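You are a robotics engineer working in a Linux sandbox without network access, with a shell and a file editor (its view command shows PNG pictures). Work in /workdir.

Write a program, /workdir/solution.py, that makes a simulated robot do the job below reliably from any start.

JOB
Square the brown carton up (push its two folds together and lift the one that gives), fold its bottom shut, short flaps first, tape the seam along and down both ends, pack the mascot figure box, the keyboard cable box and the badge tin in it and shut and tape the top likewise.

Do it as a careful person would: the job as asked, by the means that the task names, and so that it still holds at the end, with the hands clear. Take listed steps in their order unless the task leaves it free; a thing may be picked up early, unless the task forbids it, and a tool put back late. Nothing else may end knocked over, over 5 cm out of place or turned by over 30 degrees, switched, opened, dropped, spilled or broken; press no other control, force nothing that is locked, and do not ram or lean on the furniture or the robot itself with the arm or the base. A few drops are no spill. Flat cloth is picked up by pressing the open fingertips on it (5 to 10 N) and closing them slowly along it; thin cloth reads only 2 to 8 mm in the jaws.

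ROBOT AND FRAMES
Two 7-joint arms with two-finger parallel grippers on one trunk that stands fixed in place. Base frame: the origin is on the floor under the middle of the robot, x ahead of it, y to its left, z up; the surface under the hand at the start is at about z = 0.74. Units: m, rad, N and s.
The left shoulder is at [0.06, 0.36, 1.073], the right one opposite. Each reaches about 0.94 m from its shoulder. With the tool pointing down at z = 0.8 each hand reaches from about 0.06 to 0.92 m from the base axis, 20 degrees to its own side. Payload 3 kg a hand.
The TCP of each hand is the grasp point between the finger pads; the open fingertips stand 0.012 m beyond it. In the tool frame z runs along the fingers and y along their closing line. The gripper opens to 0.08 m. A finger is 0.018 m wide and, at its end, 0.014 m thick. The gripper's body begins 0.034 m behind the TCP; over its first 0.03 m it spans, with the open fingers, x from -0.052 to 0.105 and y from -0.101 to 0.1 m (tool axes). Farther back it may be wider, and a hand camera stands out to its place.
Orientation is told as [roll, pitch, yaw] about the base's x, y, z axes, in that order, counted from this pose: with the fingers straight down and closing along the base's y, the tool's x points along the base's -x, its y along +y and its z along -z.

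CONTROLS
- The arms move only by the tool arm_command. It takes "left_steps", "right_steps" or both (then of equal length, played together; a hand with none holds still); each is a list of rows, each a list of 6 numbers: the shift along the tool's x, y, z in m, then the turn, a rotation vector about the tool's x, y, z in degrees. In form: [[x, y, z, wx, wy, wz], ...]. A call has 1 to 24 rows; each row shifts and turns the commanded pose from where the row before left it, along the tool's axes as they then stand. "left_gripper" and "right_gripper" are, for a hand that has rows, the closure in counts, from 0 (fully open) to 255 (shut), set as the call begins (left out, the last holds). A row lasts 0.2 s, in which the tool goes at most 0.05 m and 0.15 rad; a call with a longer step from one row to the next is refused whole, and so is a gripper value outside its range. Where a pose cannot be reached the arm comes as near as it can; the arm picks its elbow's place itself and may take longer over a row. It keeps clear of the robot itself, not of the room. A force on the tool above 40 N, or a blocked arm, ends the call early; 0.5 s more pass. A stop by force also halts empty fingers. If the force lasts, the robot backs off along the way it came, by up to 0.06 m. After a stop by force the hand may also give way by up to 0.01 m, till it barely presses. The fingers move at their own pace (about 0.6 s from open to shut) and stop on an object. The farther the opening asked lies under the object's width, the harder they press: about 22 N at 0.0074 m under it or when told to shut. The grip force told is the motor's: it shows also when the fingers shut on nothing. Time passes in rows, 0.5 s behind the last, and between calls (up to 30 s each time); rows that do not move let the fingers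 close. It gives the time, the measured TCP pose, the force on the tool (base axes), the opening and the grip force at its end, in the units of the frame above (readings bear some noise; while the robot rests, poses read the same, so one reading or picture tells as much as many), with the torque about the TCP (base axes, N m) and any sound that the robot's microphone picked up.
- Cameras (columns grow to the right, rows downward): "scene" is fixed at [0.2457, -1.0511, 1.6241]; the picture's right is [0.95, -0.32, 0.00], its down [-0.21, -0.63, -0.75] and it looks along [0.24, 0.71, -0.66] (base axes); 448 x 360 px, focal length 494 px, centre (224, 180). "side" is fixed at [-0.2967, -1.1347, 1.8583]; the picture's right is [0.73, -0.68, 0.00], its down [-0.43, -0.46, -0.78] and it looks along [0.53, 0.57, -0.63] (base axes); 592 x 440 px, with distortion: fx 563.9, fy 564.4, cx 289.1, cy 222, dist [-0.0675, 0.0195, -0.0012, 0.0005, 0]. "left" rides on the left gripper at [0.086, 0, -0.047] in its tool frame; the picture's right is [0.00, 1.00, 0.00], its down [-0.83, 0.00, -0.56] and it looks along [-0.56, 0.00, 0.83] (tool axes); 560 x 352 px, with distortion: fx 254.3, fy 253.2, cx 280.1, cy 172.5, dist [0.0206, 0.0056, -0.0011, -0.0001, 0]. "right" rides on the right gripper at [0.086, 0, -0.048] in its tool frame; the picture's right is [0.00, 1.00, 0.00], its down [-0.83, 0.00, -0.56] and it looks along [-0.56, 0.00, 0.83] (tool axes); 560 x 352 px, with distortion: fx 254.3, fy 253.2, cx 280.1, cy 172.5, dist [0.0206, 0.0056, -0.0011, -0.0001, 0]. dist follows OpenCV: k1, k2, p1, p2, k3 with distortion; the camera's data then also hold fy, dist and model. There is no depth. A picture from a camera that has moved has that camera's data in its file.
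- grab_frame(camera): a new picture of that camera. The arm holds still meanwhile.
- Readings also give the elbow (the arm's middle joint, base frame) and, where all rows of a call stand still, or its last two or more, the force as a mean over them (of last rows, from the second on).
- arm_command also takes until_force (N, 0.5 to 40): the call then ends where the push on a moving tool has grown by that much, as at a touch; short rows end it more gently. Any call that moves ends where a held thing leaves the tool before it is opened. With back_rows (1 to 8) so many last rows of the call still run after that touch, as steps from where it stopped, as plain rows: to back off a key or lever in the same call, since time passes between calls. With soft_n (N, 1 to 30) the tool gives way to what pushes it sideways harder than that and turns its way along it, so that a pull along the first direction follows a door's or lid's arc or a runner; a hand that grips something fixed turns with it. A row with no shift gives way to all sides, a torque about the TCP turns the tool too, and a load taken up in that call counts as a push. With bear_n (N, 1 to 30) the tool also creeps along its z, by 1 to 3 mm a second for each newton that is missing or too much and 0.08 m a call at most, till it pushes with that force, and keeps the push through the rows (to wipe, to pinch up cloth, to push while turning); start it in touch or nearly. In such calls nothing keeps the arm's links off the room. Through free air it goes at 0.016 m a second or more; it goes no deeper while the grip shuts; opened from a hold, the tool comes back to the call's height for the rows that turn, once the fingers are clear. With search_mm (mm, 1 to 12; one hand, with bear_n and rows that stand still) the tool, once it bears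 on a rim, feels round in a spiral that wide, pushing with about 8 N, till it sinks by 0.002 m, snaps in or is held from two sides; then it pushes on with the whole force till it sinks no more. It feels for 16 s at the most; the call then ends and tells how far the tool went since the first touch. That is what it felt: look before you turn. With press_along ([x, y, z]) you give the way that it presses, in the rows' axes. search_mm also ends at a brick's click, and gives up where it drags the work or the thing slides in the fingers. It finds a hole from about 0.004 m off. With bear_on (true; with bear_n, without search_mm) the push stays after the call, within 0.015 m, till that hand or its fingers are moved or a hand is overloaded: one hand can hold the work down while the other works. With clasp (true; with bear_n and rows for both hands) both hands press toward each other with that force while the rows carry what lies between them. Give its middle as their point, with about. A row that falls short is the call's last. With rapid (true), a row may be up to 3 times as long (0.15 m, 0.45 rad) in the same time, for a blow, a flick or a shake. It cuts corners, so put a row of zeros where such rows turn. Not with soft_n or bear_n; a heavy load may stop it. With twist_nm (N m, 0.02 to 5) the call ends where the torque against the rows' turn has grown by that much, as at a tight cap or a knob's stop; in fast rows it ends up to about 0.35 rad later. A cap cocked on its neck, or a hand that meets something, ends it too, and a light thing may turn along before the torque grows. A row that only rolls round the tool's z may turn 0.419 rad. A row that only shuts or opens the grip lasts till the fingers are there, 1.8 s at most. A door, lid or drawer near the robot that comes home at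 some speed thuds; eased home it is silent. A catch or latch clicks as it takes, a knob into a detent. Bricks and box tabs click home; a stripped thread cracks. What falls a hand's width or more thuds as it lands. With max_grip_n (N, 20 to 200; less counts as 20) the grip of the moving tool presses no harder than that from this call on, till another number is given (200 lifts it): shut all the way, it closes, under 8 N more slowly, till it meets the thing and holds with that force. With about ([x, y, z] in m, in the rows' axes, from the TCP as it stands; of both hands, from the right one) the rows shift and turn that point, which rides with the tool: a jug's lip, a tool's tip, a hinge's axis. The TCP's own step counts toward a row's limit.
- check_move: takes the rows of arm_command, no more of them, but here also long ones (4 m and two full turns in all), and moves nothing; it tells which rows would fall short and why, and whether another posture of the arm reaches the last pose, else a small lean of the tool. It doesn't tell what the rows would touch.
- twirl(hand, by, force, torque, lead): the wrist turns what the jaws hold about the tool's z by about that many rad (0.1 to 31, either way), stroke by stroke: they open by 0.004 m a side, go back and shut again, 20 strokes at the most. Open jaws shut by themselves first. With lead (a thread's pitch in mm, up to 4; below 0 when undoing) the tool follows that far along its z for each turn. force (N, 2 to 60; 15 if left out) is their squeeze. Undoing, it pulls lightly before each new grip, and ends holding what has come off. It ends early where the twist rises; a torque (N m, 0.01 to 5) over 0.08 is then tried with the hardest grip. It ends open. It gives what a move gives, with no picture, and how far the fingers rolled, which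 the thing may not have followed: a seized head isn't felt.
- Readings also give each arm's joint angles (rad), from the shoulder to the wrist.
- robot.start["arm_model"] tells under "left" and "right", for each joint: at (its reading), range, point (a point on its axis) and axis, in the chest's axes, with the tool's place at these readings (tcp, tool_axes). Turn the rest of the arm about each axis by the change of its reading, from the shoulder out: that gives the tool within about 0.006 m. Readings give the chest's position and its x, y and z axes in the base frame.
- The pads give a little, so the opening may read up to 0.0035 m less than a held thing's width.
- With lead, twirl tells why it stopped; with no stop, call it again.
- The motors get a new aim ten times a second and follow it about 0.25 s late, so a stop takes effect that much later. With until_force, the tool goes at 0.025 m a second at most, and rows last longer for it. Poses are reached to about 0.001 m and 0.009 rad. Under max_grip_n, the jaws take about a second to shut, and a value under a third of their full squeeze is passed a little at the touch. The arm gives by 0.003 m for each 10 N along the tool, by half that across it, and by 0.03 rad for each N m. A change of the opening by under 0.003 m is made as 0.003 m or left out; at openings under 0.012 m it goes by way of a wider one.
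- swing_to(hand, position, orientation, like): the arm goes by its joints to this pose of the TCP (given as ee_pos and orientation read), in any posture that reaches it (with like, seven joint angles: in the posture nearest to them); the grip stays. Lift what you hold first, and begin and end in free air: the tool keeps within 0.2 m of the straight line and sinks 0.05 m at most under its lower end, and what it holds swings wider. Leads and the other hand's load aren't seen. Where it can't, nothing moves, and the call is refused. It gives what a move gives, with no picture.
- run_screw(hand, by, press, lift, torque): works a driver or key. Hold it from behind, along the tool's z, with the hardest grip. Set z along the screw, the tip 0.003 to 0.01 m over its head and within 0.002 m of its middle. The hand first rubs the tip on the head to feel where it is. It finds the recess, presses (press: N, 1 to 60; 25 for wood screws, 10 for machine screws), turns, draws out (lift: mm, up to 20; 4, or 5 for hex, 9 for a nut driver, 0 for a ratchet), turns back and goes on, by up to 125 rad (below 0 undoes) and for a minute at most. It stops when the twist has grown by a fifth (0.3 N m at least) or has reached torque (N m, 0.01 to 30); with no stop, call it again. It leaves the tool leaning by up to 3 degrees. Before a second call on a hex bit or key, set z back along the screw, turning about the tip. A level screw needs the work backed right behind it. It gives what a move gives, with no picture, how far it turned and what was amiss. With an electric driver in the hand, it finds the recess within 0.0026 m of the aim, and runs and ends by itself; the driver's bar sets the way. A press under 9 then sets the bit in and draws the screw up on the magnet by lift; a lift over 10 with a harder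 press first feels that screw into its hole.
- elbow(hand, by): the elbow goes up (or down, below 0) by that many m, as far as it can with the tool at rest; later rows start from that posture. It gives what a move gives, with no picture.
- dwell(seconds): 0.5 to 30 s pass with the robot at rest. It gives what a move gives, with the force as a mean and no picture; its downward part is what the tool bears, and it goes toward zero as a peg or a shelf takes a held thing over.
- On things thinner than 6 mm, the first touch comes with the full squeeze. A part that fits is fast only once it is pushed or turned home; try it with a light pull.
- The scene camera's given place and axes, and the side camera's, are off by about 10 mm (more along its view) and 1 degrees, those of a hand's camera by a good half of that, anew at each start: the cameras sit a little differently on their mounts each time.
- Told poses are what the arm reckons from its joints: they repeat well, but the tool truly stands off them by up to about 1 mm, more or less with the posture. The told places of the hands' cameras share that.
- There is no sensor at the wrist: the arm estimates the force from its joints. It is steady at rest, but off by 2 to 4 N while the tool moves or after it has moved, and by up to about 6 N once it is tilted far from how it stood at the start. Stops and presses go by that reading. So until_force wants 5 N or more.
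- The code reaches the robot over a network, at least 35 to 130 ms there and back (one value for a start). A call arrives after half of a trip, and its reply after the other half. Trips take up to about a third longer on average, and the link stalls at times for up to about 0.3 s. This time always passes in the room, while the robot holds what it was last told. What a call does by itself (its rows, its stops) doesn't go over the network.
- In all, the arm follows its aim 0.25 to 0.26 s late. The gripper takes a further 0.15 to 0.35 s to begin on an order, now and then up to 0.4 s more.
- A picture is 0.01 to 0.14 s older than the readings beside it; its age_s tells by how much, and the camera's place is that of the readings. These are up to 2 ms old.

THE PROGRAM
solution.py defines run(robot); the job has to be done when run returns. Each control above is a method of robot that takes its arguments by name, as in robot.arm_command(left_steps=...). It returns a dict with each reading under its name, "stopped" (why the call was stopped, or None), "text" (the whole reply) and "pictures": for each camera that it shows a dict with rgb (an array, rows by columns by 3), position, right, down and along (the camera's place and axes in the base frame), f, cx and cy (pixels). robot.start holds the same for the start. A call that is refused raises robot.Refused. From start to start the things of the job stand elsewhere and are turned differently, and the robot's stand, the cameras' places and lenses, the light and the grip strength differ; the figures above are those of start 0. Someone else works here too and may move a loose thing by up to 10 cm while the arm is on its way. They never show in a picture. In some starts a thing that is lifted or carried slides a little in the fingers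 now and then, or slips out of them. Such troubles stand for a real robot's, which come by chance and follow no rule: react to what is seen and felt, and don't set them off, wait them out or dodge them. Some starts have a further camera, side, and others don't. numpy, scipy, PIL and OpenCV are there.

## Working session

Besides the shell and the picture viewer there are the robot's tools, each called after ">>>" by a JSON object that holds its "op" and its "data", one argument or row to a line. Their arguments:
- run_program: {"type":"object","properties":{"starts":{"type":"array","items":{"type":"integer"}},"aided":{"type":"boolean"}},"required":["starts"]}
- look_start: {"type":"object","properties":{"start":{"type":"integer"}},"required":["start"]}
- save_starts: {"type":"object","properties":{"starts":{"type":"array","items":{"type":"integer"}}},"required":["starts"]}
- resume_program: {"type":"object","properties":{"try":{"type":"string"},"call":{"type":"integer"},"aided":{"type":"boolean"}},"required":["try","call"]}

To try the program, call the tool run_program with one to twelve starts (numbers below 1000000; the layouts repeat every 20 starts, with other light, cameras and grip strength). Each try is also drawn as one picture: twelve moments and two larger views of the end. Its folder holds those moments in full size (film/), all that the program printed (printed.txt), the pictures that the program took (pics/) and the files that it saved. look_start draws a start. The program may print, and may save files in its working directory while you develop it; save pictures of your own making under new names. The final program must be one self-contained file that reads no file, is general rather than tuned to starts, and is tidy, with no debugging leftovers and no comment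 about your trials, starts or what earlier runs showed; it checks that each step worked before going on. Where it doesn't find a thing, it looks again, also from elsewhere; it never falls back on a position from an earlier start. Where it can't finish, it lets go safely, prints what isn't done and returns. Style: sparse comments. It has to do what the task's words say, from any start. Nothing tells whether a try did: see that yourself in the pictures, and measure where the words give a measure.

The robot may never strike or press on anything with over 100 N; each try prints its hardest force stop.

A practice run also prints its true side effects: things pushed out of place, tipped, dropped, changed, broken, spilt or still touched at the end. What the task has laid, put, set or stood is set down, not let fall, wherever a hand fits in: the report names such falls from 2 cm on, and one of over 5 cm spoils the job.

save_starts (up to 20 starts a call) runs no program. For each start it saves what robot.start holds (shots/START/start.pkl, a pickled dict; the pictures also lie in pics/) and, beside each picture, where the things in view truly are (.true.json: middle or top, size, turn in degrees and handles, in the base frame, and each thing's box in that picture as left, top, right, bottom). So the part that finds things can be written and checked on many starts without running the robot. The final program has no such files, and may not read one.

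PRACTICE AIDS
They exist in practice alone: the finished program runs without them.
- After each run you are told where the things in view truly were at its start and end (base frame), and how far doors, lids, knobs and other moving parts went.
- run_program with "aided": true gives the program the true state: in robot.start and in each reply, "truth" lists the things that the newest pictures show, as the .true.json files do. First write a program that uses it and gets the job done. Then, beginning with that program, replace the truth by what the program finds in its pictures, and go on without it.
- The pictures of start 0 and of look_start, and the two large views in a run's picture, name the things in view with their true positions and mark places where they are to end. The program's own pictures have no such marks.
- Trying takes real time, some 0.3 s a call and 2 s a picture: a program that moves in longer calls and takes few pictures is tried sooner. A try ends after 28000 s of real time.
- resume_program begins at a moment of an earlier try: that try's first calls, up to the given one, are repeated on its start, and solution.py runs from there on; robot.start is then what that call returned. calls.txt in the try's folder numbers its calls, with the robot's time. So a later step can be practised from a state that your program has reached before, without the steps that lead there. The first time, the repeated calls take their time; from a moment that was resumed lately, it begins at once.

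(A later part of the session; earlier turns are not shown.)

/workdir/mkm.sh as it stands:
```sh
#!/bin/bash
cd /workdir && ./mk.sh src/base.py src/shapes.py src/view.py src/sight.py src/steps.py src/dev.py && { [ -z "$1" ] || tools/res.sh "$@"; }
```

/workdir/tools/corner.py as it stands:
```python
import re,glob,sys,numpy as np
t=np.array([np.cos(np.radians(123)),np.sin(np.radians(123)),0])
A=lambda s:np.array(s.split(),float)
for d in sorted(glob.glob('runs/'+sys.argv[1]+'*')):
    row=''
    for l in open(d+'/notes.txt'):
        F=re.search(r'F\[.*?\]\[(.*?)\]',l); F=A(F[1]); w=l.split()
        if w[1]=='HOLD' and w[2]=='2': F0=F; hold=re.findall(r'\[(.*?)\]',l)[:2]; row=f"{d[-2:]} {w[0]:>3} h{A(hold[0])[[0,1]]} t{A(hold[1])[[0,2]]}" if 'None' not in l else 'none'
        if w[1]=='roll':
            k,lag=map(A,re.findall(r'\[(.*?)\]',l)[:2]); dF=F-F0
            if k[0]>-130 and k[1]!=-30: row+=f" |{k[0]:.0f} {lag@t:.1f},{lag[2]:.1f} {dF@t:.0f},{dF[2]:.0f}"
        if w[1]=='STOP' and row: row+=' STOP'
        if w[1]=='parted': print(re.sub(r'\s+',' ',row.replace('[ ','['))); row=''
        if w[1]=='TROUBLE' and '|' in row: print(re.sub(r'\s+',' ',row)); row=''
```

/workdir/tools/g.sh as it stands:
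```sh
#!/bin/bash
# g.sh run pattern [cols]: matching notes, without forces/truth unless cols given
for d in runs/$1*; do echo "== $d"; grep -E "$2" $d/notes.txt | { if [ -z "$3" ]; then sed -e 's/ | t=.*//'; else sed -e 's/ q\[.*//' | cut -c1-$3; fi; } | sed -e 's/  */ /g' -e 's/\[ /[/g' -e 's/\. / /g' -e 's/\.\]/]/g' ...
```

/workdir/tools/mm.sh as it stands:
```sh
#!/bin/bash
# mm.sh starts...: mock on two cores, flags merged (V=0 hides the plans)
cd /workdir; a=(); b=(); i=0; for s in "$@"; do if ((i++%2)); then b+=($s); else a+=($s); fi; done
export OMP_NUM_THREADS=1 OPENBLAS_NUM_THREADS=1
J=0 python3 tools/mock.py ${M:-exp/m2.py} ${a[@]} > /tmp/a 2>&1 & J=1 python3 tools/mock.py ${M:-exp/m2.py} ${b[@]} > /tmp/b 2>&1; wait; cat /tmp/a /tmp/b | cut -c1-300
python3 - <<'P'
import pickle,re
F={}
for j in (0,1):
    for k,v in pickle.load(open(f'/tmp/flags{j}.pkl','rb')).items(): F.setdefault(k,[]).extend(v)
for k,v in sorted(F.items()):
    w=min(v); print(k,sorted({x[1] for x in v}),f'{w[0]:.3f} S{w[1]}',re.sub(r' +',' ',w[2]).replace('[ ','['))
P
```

```bash
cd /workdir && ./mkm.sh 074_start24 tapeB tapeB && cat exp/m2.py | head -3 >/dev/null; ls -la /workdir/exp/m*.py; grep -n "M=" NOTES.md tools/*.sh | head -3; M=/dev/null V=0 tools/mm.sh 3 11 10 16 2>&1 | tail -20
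```

```text
074_start24 call 114
-rw-r--r-- 1 agent agent  533 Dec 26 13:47 /workdir/exp/m1.py
-rw-r--r-- 1 agent agent 2682 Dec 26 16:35 /workdir/exp/m2.py
Done
Done
Done
Done
crease:371<fold:390 l q3 [10] -9.000 S10 [-0.93 0.27 1.33 2.42 1.78 0.81 -0.08]->[-1.48 0.29 1.92 2.41 1.67 0.74 0.13] [0.52 0.05 1.08]
crease:371<fold:390 swing l [10] -0.004 S10 dev0.05 sink0.05 gap0.17 [-1.48 0.29 1.92 2.41 1.67 0.74 0.12]->[0.57 0.17 0.04 1.9 0.4 0.88 -1.17]
fold_long_flaps:355<fold:389 arms [10] -0.002 S10 [-0.56 0.75 1.05 2.25 1.86 0.57 -0.47] [0.58 0.22 0.01 2.47 -0.01 0.45 0.58]
fold_long_flaps:356<fold:389 arms [3, 10, 11, 16] -0.008 S3 [1.39 0.41 -0.83 2.24 2.24 1.11 0.03] [0.34 -0.46 -0.1 2.45 -0.05 1.15 0.25]
look_at_box:117<pack:677 swing l [16] -0.103 S16 dev0.16 sink0.15 gap0.14 [-1.49 0.67 1.73 2.17 -0.14 1.01 -1.36]->[0.6 -0.42 -0.04 2.4 0.01 1.19 -0.42]
look_at_box:117<turn:317 swing r [16] -0.134 S16 dev0.20 sink0.18 gap0.12 [2.58 0.7 -2.28 2.47 0.61 1.21 -1.37]->[0.47 -0.48 -0.04 2.45 0.01 1.21 -0.6 ]
shove:307<turn:316 r q1 [16] 0.052 S16 [2.01 0.4 -1.21 2.58 0.78 0.55 -0.44]->[2.47 0.4 -1.99 2.66 0.64 0.72 -1.36] [0.43 -0.19 0.93]
```

>>> {"op": "resume_program", "data": {
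  "try": "074_start24",
  "call": 114,
  "aided": true
}}

```text
start 24: the program ran to its end; ended at 404 s after 144 calls; force stops 0; side effects: none; picture: runs/075_start24/film.png
truly, at the start (base frame, m): brown carton middle [0.409, -0.116, 0.742], turned -87.0 degrees; mascot figure box middle [0.512, 0.142, 0.767], turned -83.0 degrees; brown carton inside top [0.364, -0.118, 0.818], turned -87.0 degrees; keyboard cable box middle [0.417, 0.137, 0.762], turned -87.0 degrees; badge tin middle [0.323, 0.131, 0.761], turned -87.0 degrees; prize board middle [0.417, 0.137, 0.743], turned -87.0 degrees; brown carton back top flap middle [0.506, -0.26, 0.751], turned to 0.0 degrees (shut 90.0, open 0.0); brown carton back wall middle [0.418, -0.265, 0.751], turned to 178.0 degrees (shut 90.0, open 0.0); brown carton right top flap middle [0.504, -0.29, 0.744], turned to -0.0 degrees (shut 90.0, open 0.0); brown carton right wall middle [0.419, -0.295, 0.744], turned to 2.0 degrees (shut 90.0, open 0.0); brown carton front top flap middle [0.497, -0.11, 0.742], turned to 0.0 degrees (shut 90.0, open 0.0); brown carton back bottom flap middle [0.329, -0.27, 0.751], turned to 0.0 degrees (shut 90.0, open 0.0); brown carton left top flap middle [0.492, -0.08, 0.748], turned to 0.0 degrees (shut 90.0, open 0.0); purple lead middle [0.555, 0.345, 0.743]; brown carton right bottom flap middle [0.334, -0.3, 0.744], turned to -0.0 degrees (shut 90.0, open 0.0); red tape gun middle [0.43, -0.448, 0.769], turned 7.0 degrees
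truly, at the end (base frame, m): brown carton middle [0.542, -0.078, 0.866], turned 123.0 degrees; mascot figure box middle [0.517, 0.147, 0.767], turned -81.0 degrees; brown carton inside top [0.477, -0.12, 0.911], turned 123.0 degrees; keyboard cable box middle [0.417, 0.137, 0.762], turned -87.0 degrees; badge tin middle [0.323, 0.131, 0.761], turned -87.0 degrees; brown carton right bottom flap middle [0.44, -0.063, 0.913], turned to 90.0 degrees (shut 90.0, open 0.0); brown carton left bottom flap middle [0.515, -0.178, 0.913], turned to 90.0 degrees (shut 90.0, open 0.0); brown carton back bottom flap middle [0.445, -0.141, 0.917], turned to 90.3 degrees (shut 90.0, open 0.0); brown carton right wall middle [0.419, -0.031, 0.866], turned to 89.9 degrees (shut 90.0, open 0.0); brown carton left wall middle [0.536, -0.21, 0.866], turned to 89.9 degrees (shut 90.0, open 0.0); brown carton front bottom flap middle [0.51, -0.099, 0.917], turned to 90.3 degrees (shut 90.0, open 0.0); brown carton back wall middle [0.413, -0.162, 0.866], turned to 90.1 degrees (shut 90.0, open 0.0); brown carton right top flap middle [0.419, -0.031, 0.782], turned to 0.0 degrees (shut 90.0, open 0.0); brown carton left top flap middle [0.536, -0.21, 0.782], turned to 0.0 degrees (shut 90.0, open 0.0); brown carton back top flap middle [0.413, -0.163, 0.778], turned to -0.6 degrees (shut 90.0, open 0.0); red tape gun middle [0.433, -0.451, 0.769], turned 4.0 degrees
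truly, parts that move: brown carton back top flap turns from 90 (shut) to 0 (open) degrees: 0 at the start, -1.1 to 1.3 on the way, -0.6 at the end; brown carton back wall turns from 90 (shut) to 0 (open) degrees: 178 at the start, 45 to 178 on the way, 90.1 at the end; brown carton right top flap turns from 90 (shut) to 0 (open) degrees: -0 at the start, -0 to -0 on the way, 0 at the end; brown carton right wall turns from 90 (shut) to 0 (open) degrees: 2 at the start, 2 to 135 on the way, 89.9 at the end; brown carton front top flap turns from 90 (shut) to 0 (open) degrees: 0 at the start, 0 to 1.7 on the way, 0.8 at the end; brown carton back bottom flap turns from 90 (shut) to 0 (open) degrees: 0 at the start, -0.3 to 90.3 on the way, 90.3 at the end; brown carton left top flap turns from 90 (shut) to 0 (open) degrees: 0 at the start, 0 to 0 on the way, 0 at the end; brown carton right bottom flap turns from 90 (shut) to 0 (open) degrees: -0 at the start, -0 to 121.2 on the way, 90 at the end
Done
```

```bash
cd /workdir && python3 tools/corner.py 075; tools/g.sh 075 "SPOT tape|wrist|share red|tape [01]|TROUB|STOP"; ls runs/075_start24/pics | tail -4; ls runs/075_start24/
```

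```text
24 151 h[28.5 2.8] t[27.1 2.2] |-114 -3.0,0.7 -6,-1 |-105 0.2,0.8 -1,5 |-98 0.2,2.2 -1,7 |-50 -0.5,2.0 -2,7 |30 -0.4,1.8 -2,8
24 231 h[28.2 2.3] t[25.9 1.4] |-114 -3.0,0.5 -6,0 |-105 -0.7,0.8 -1,4 |-98 -0.2,1.8 -2,8 |-50 -0.7,1.8 -2,9 |30 -1.3,1.9 -2,8
== runs/075_start24
131 tape 0.107 0.000
136 share red 0.918
136 SPOT tape gun (0.434,-0.454,5) err 3,0,-0.1
137 wrist [0.1 0.1 -0.3 2.7 2.3 0.2 0.6]
171 share red 0.916
171 SPOT tape gun (0.436,-0.453,5) err 4,-0,-0.2
178 tape 1.000 0.500
183 tape 1.000 1.000
211 tape 0.549 0.000
216 share red 0.917
216 SPOT tape gun (0.436,-0.453,5) err 4,-0,-0.2
217 wrist [0 0.1 -0.2 2.7 2.3 0.2 0.6]
251 share red 0.916
251 SPOT tape gun (0.436,-0.452,5) err 3,-1,0.6
258 tape 1.000 0.997
258 tape 1.000 0.997
297_left.json
297_left.png
298_right.json
298_right.png
calls.txt
film
film.png
looks.jsonl
notes.txt
pics
printed.txt
rows.jsonl
solution.py
state_tapeB.pkl
truth.jsonl
```

```bash
cd /workdir && python3 - <<'P'
from PIL import Image
import glob
fs=sorted(glob.glob('runs/075_start24/pics/*.png'))[-6:]
ims=[Image.open(f).crop((140,40,420,300)).resize((560,520),Image.LANCZOS) for f in fs[-2:]]
o=Image.new('RGB',(1120,520)); [o.paste(im,(560*i,0)) for i,im in enumerate(ims)]; o.save('v/a.png'); print(fs)
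P
```

```text
['runs/075_start24/pics/263_left.png', 'runs/075_start24/pics/269_right.png', 'runs/075_start24/pics/284_right.png', 'runs/075_start24/pics/291_right.png', 'runs/075_start24/pics/297_left.png', 'runs/075_start24/pics/298_right.png']
```

View /workdir/v/a.png

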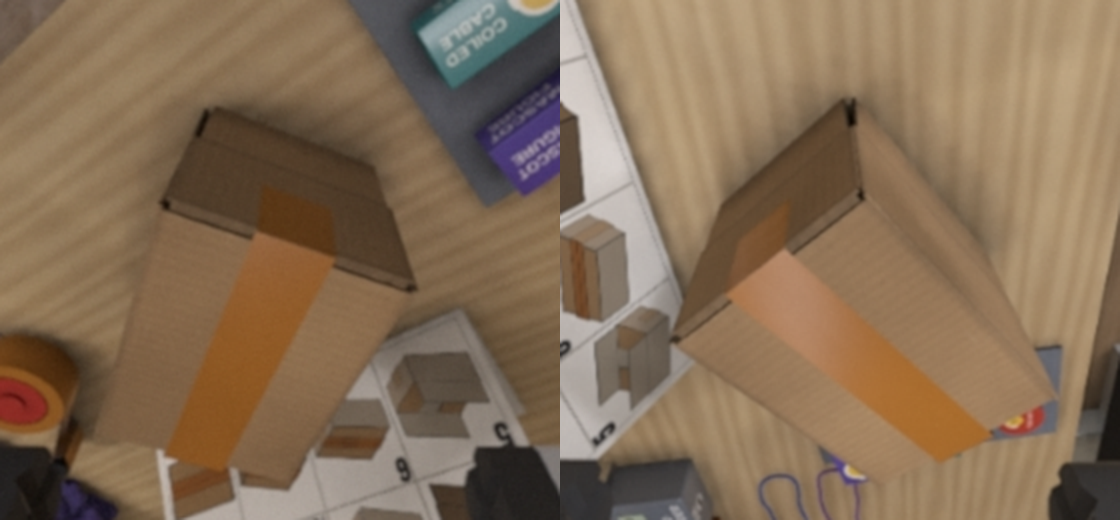

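```bash
cd /workdir && ./mkm.sh
```

```text
(no output)
```

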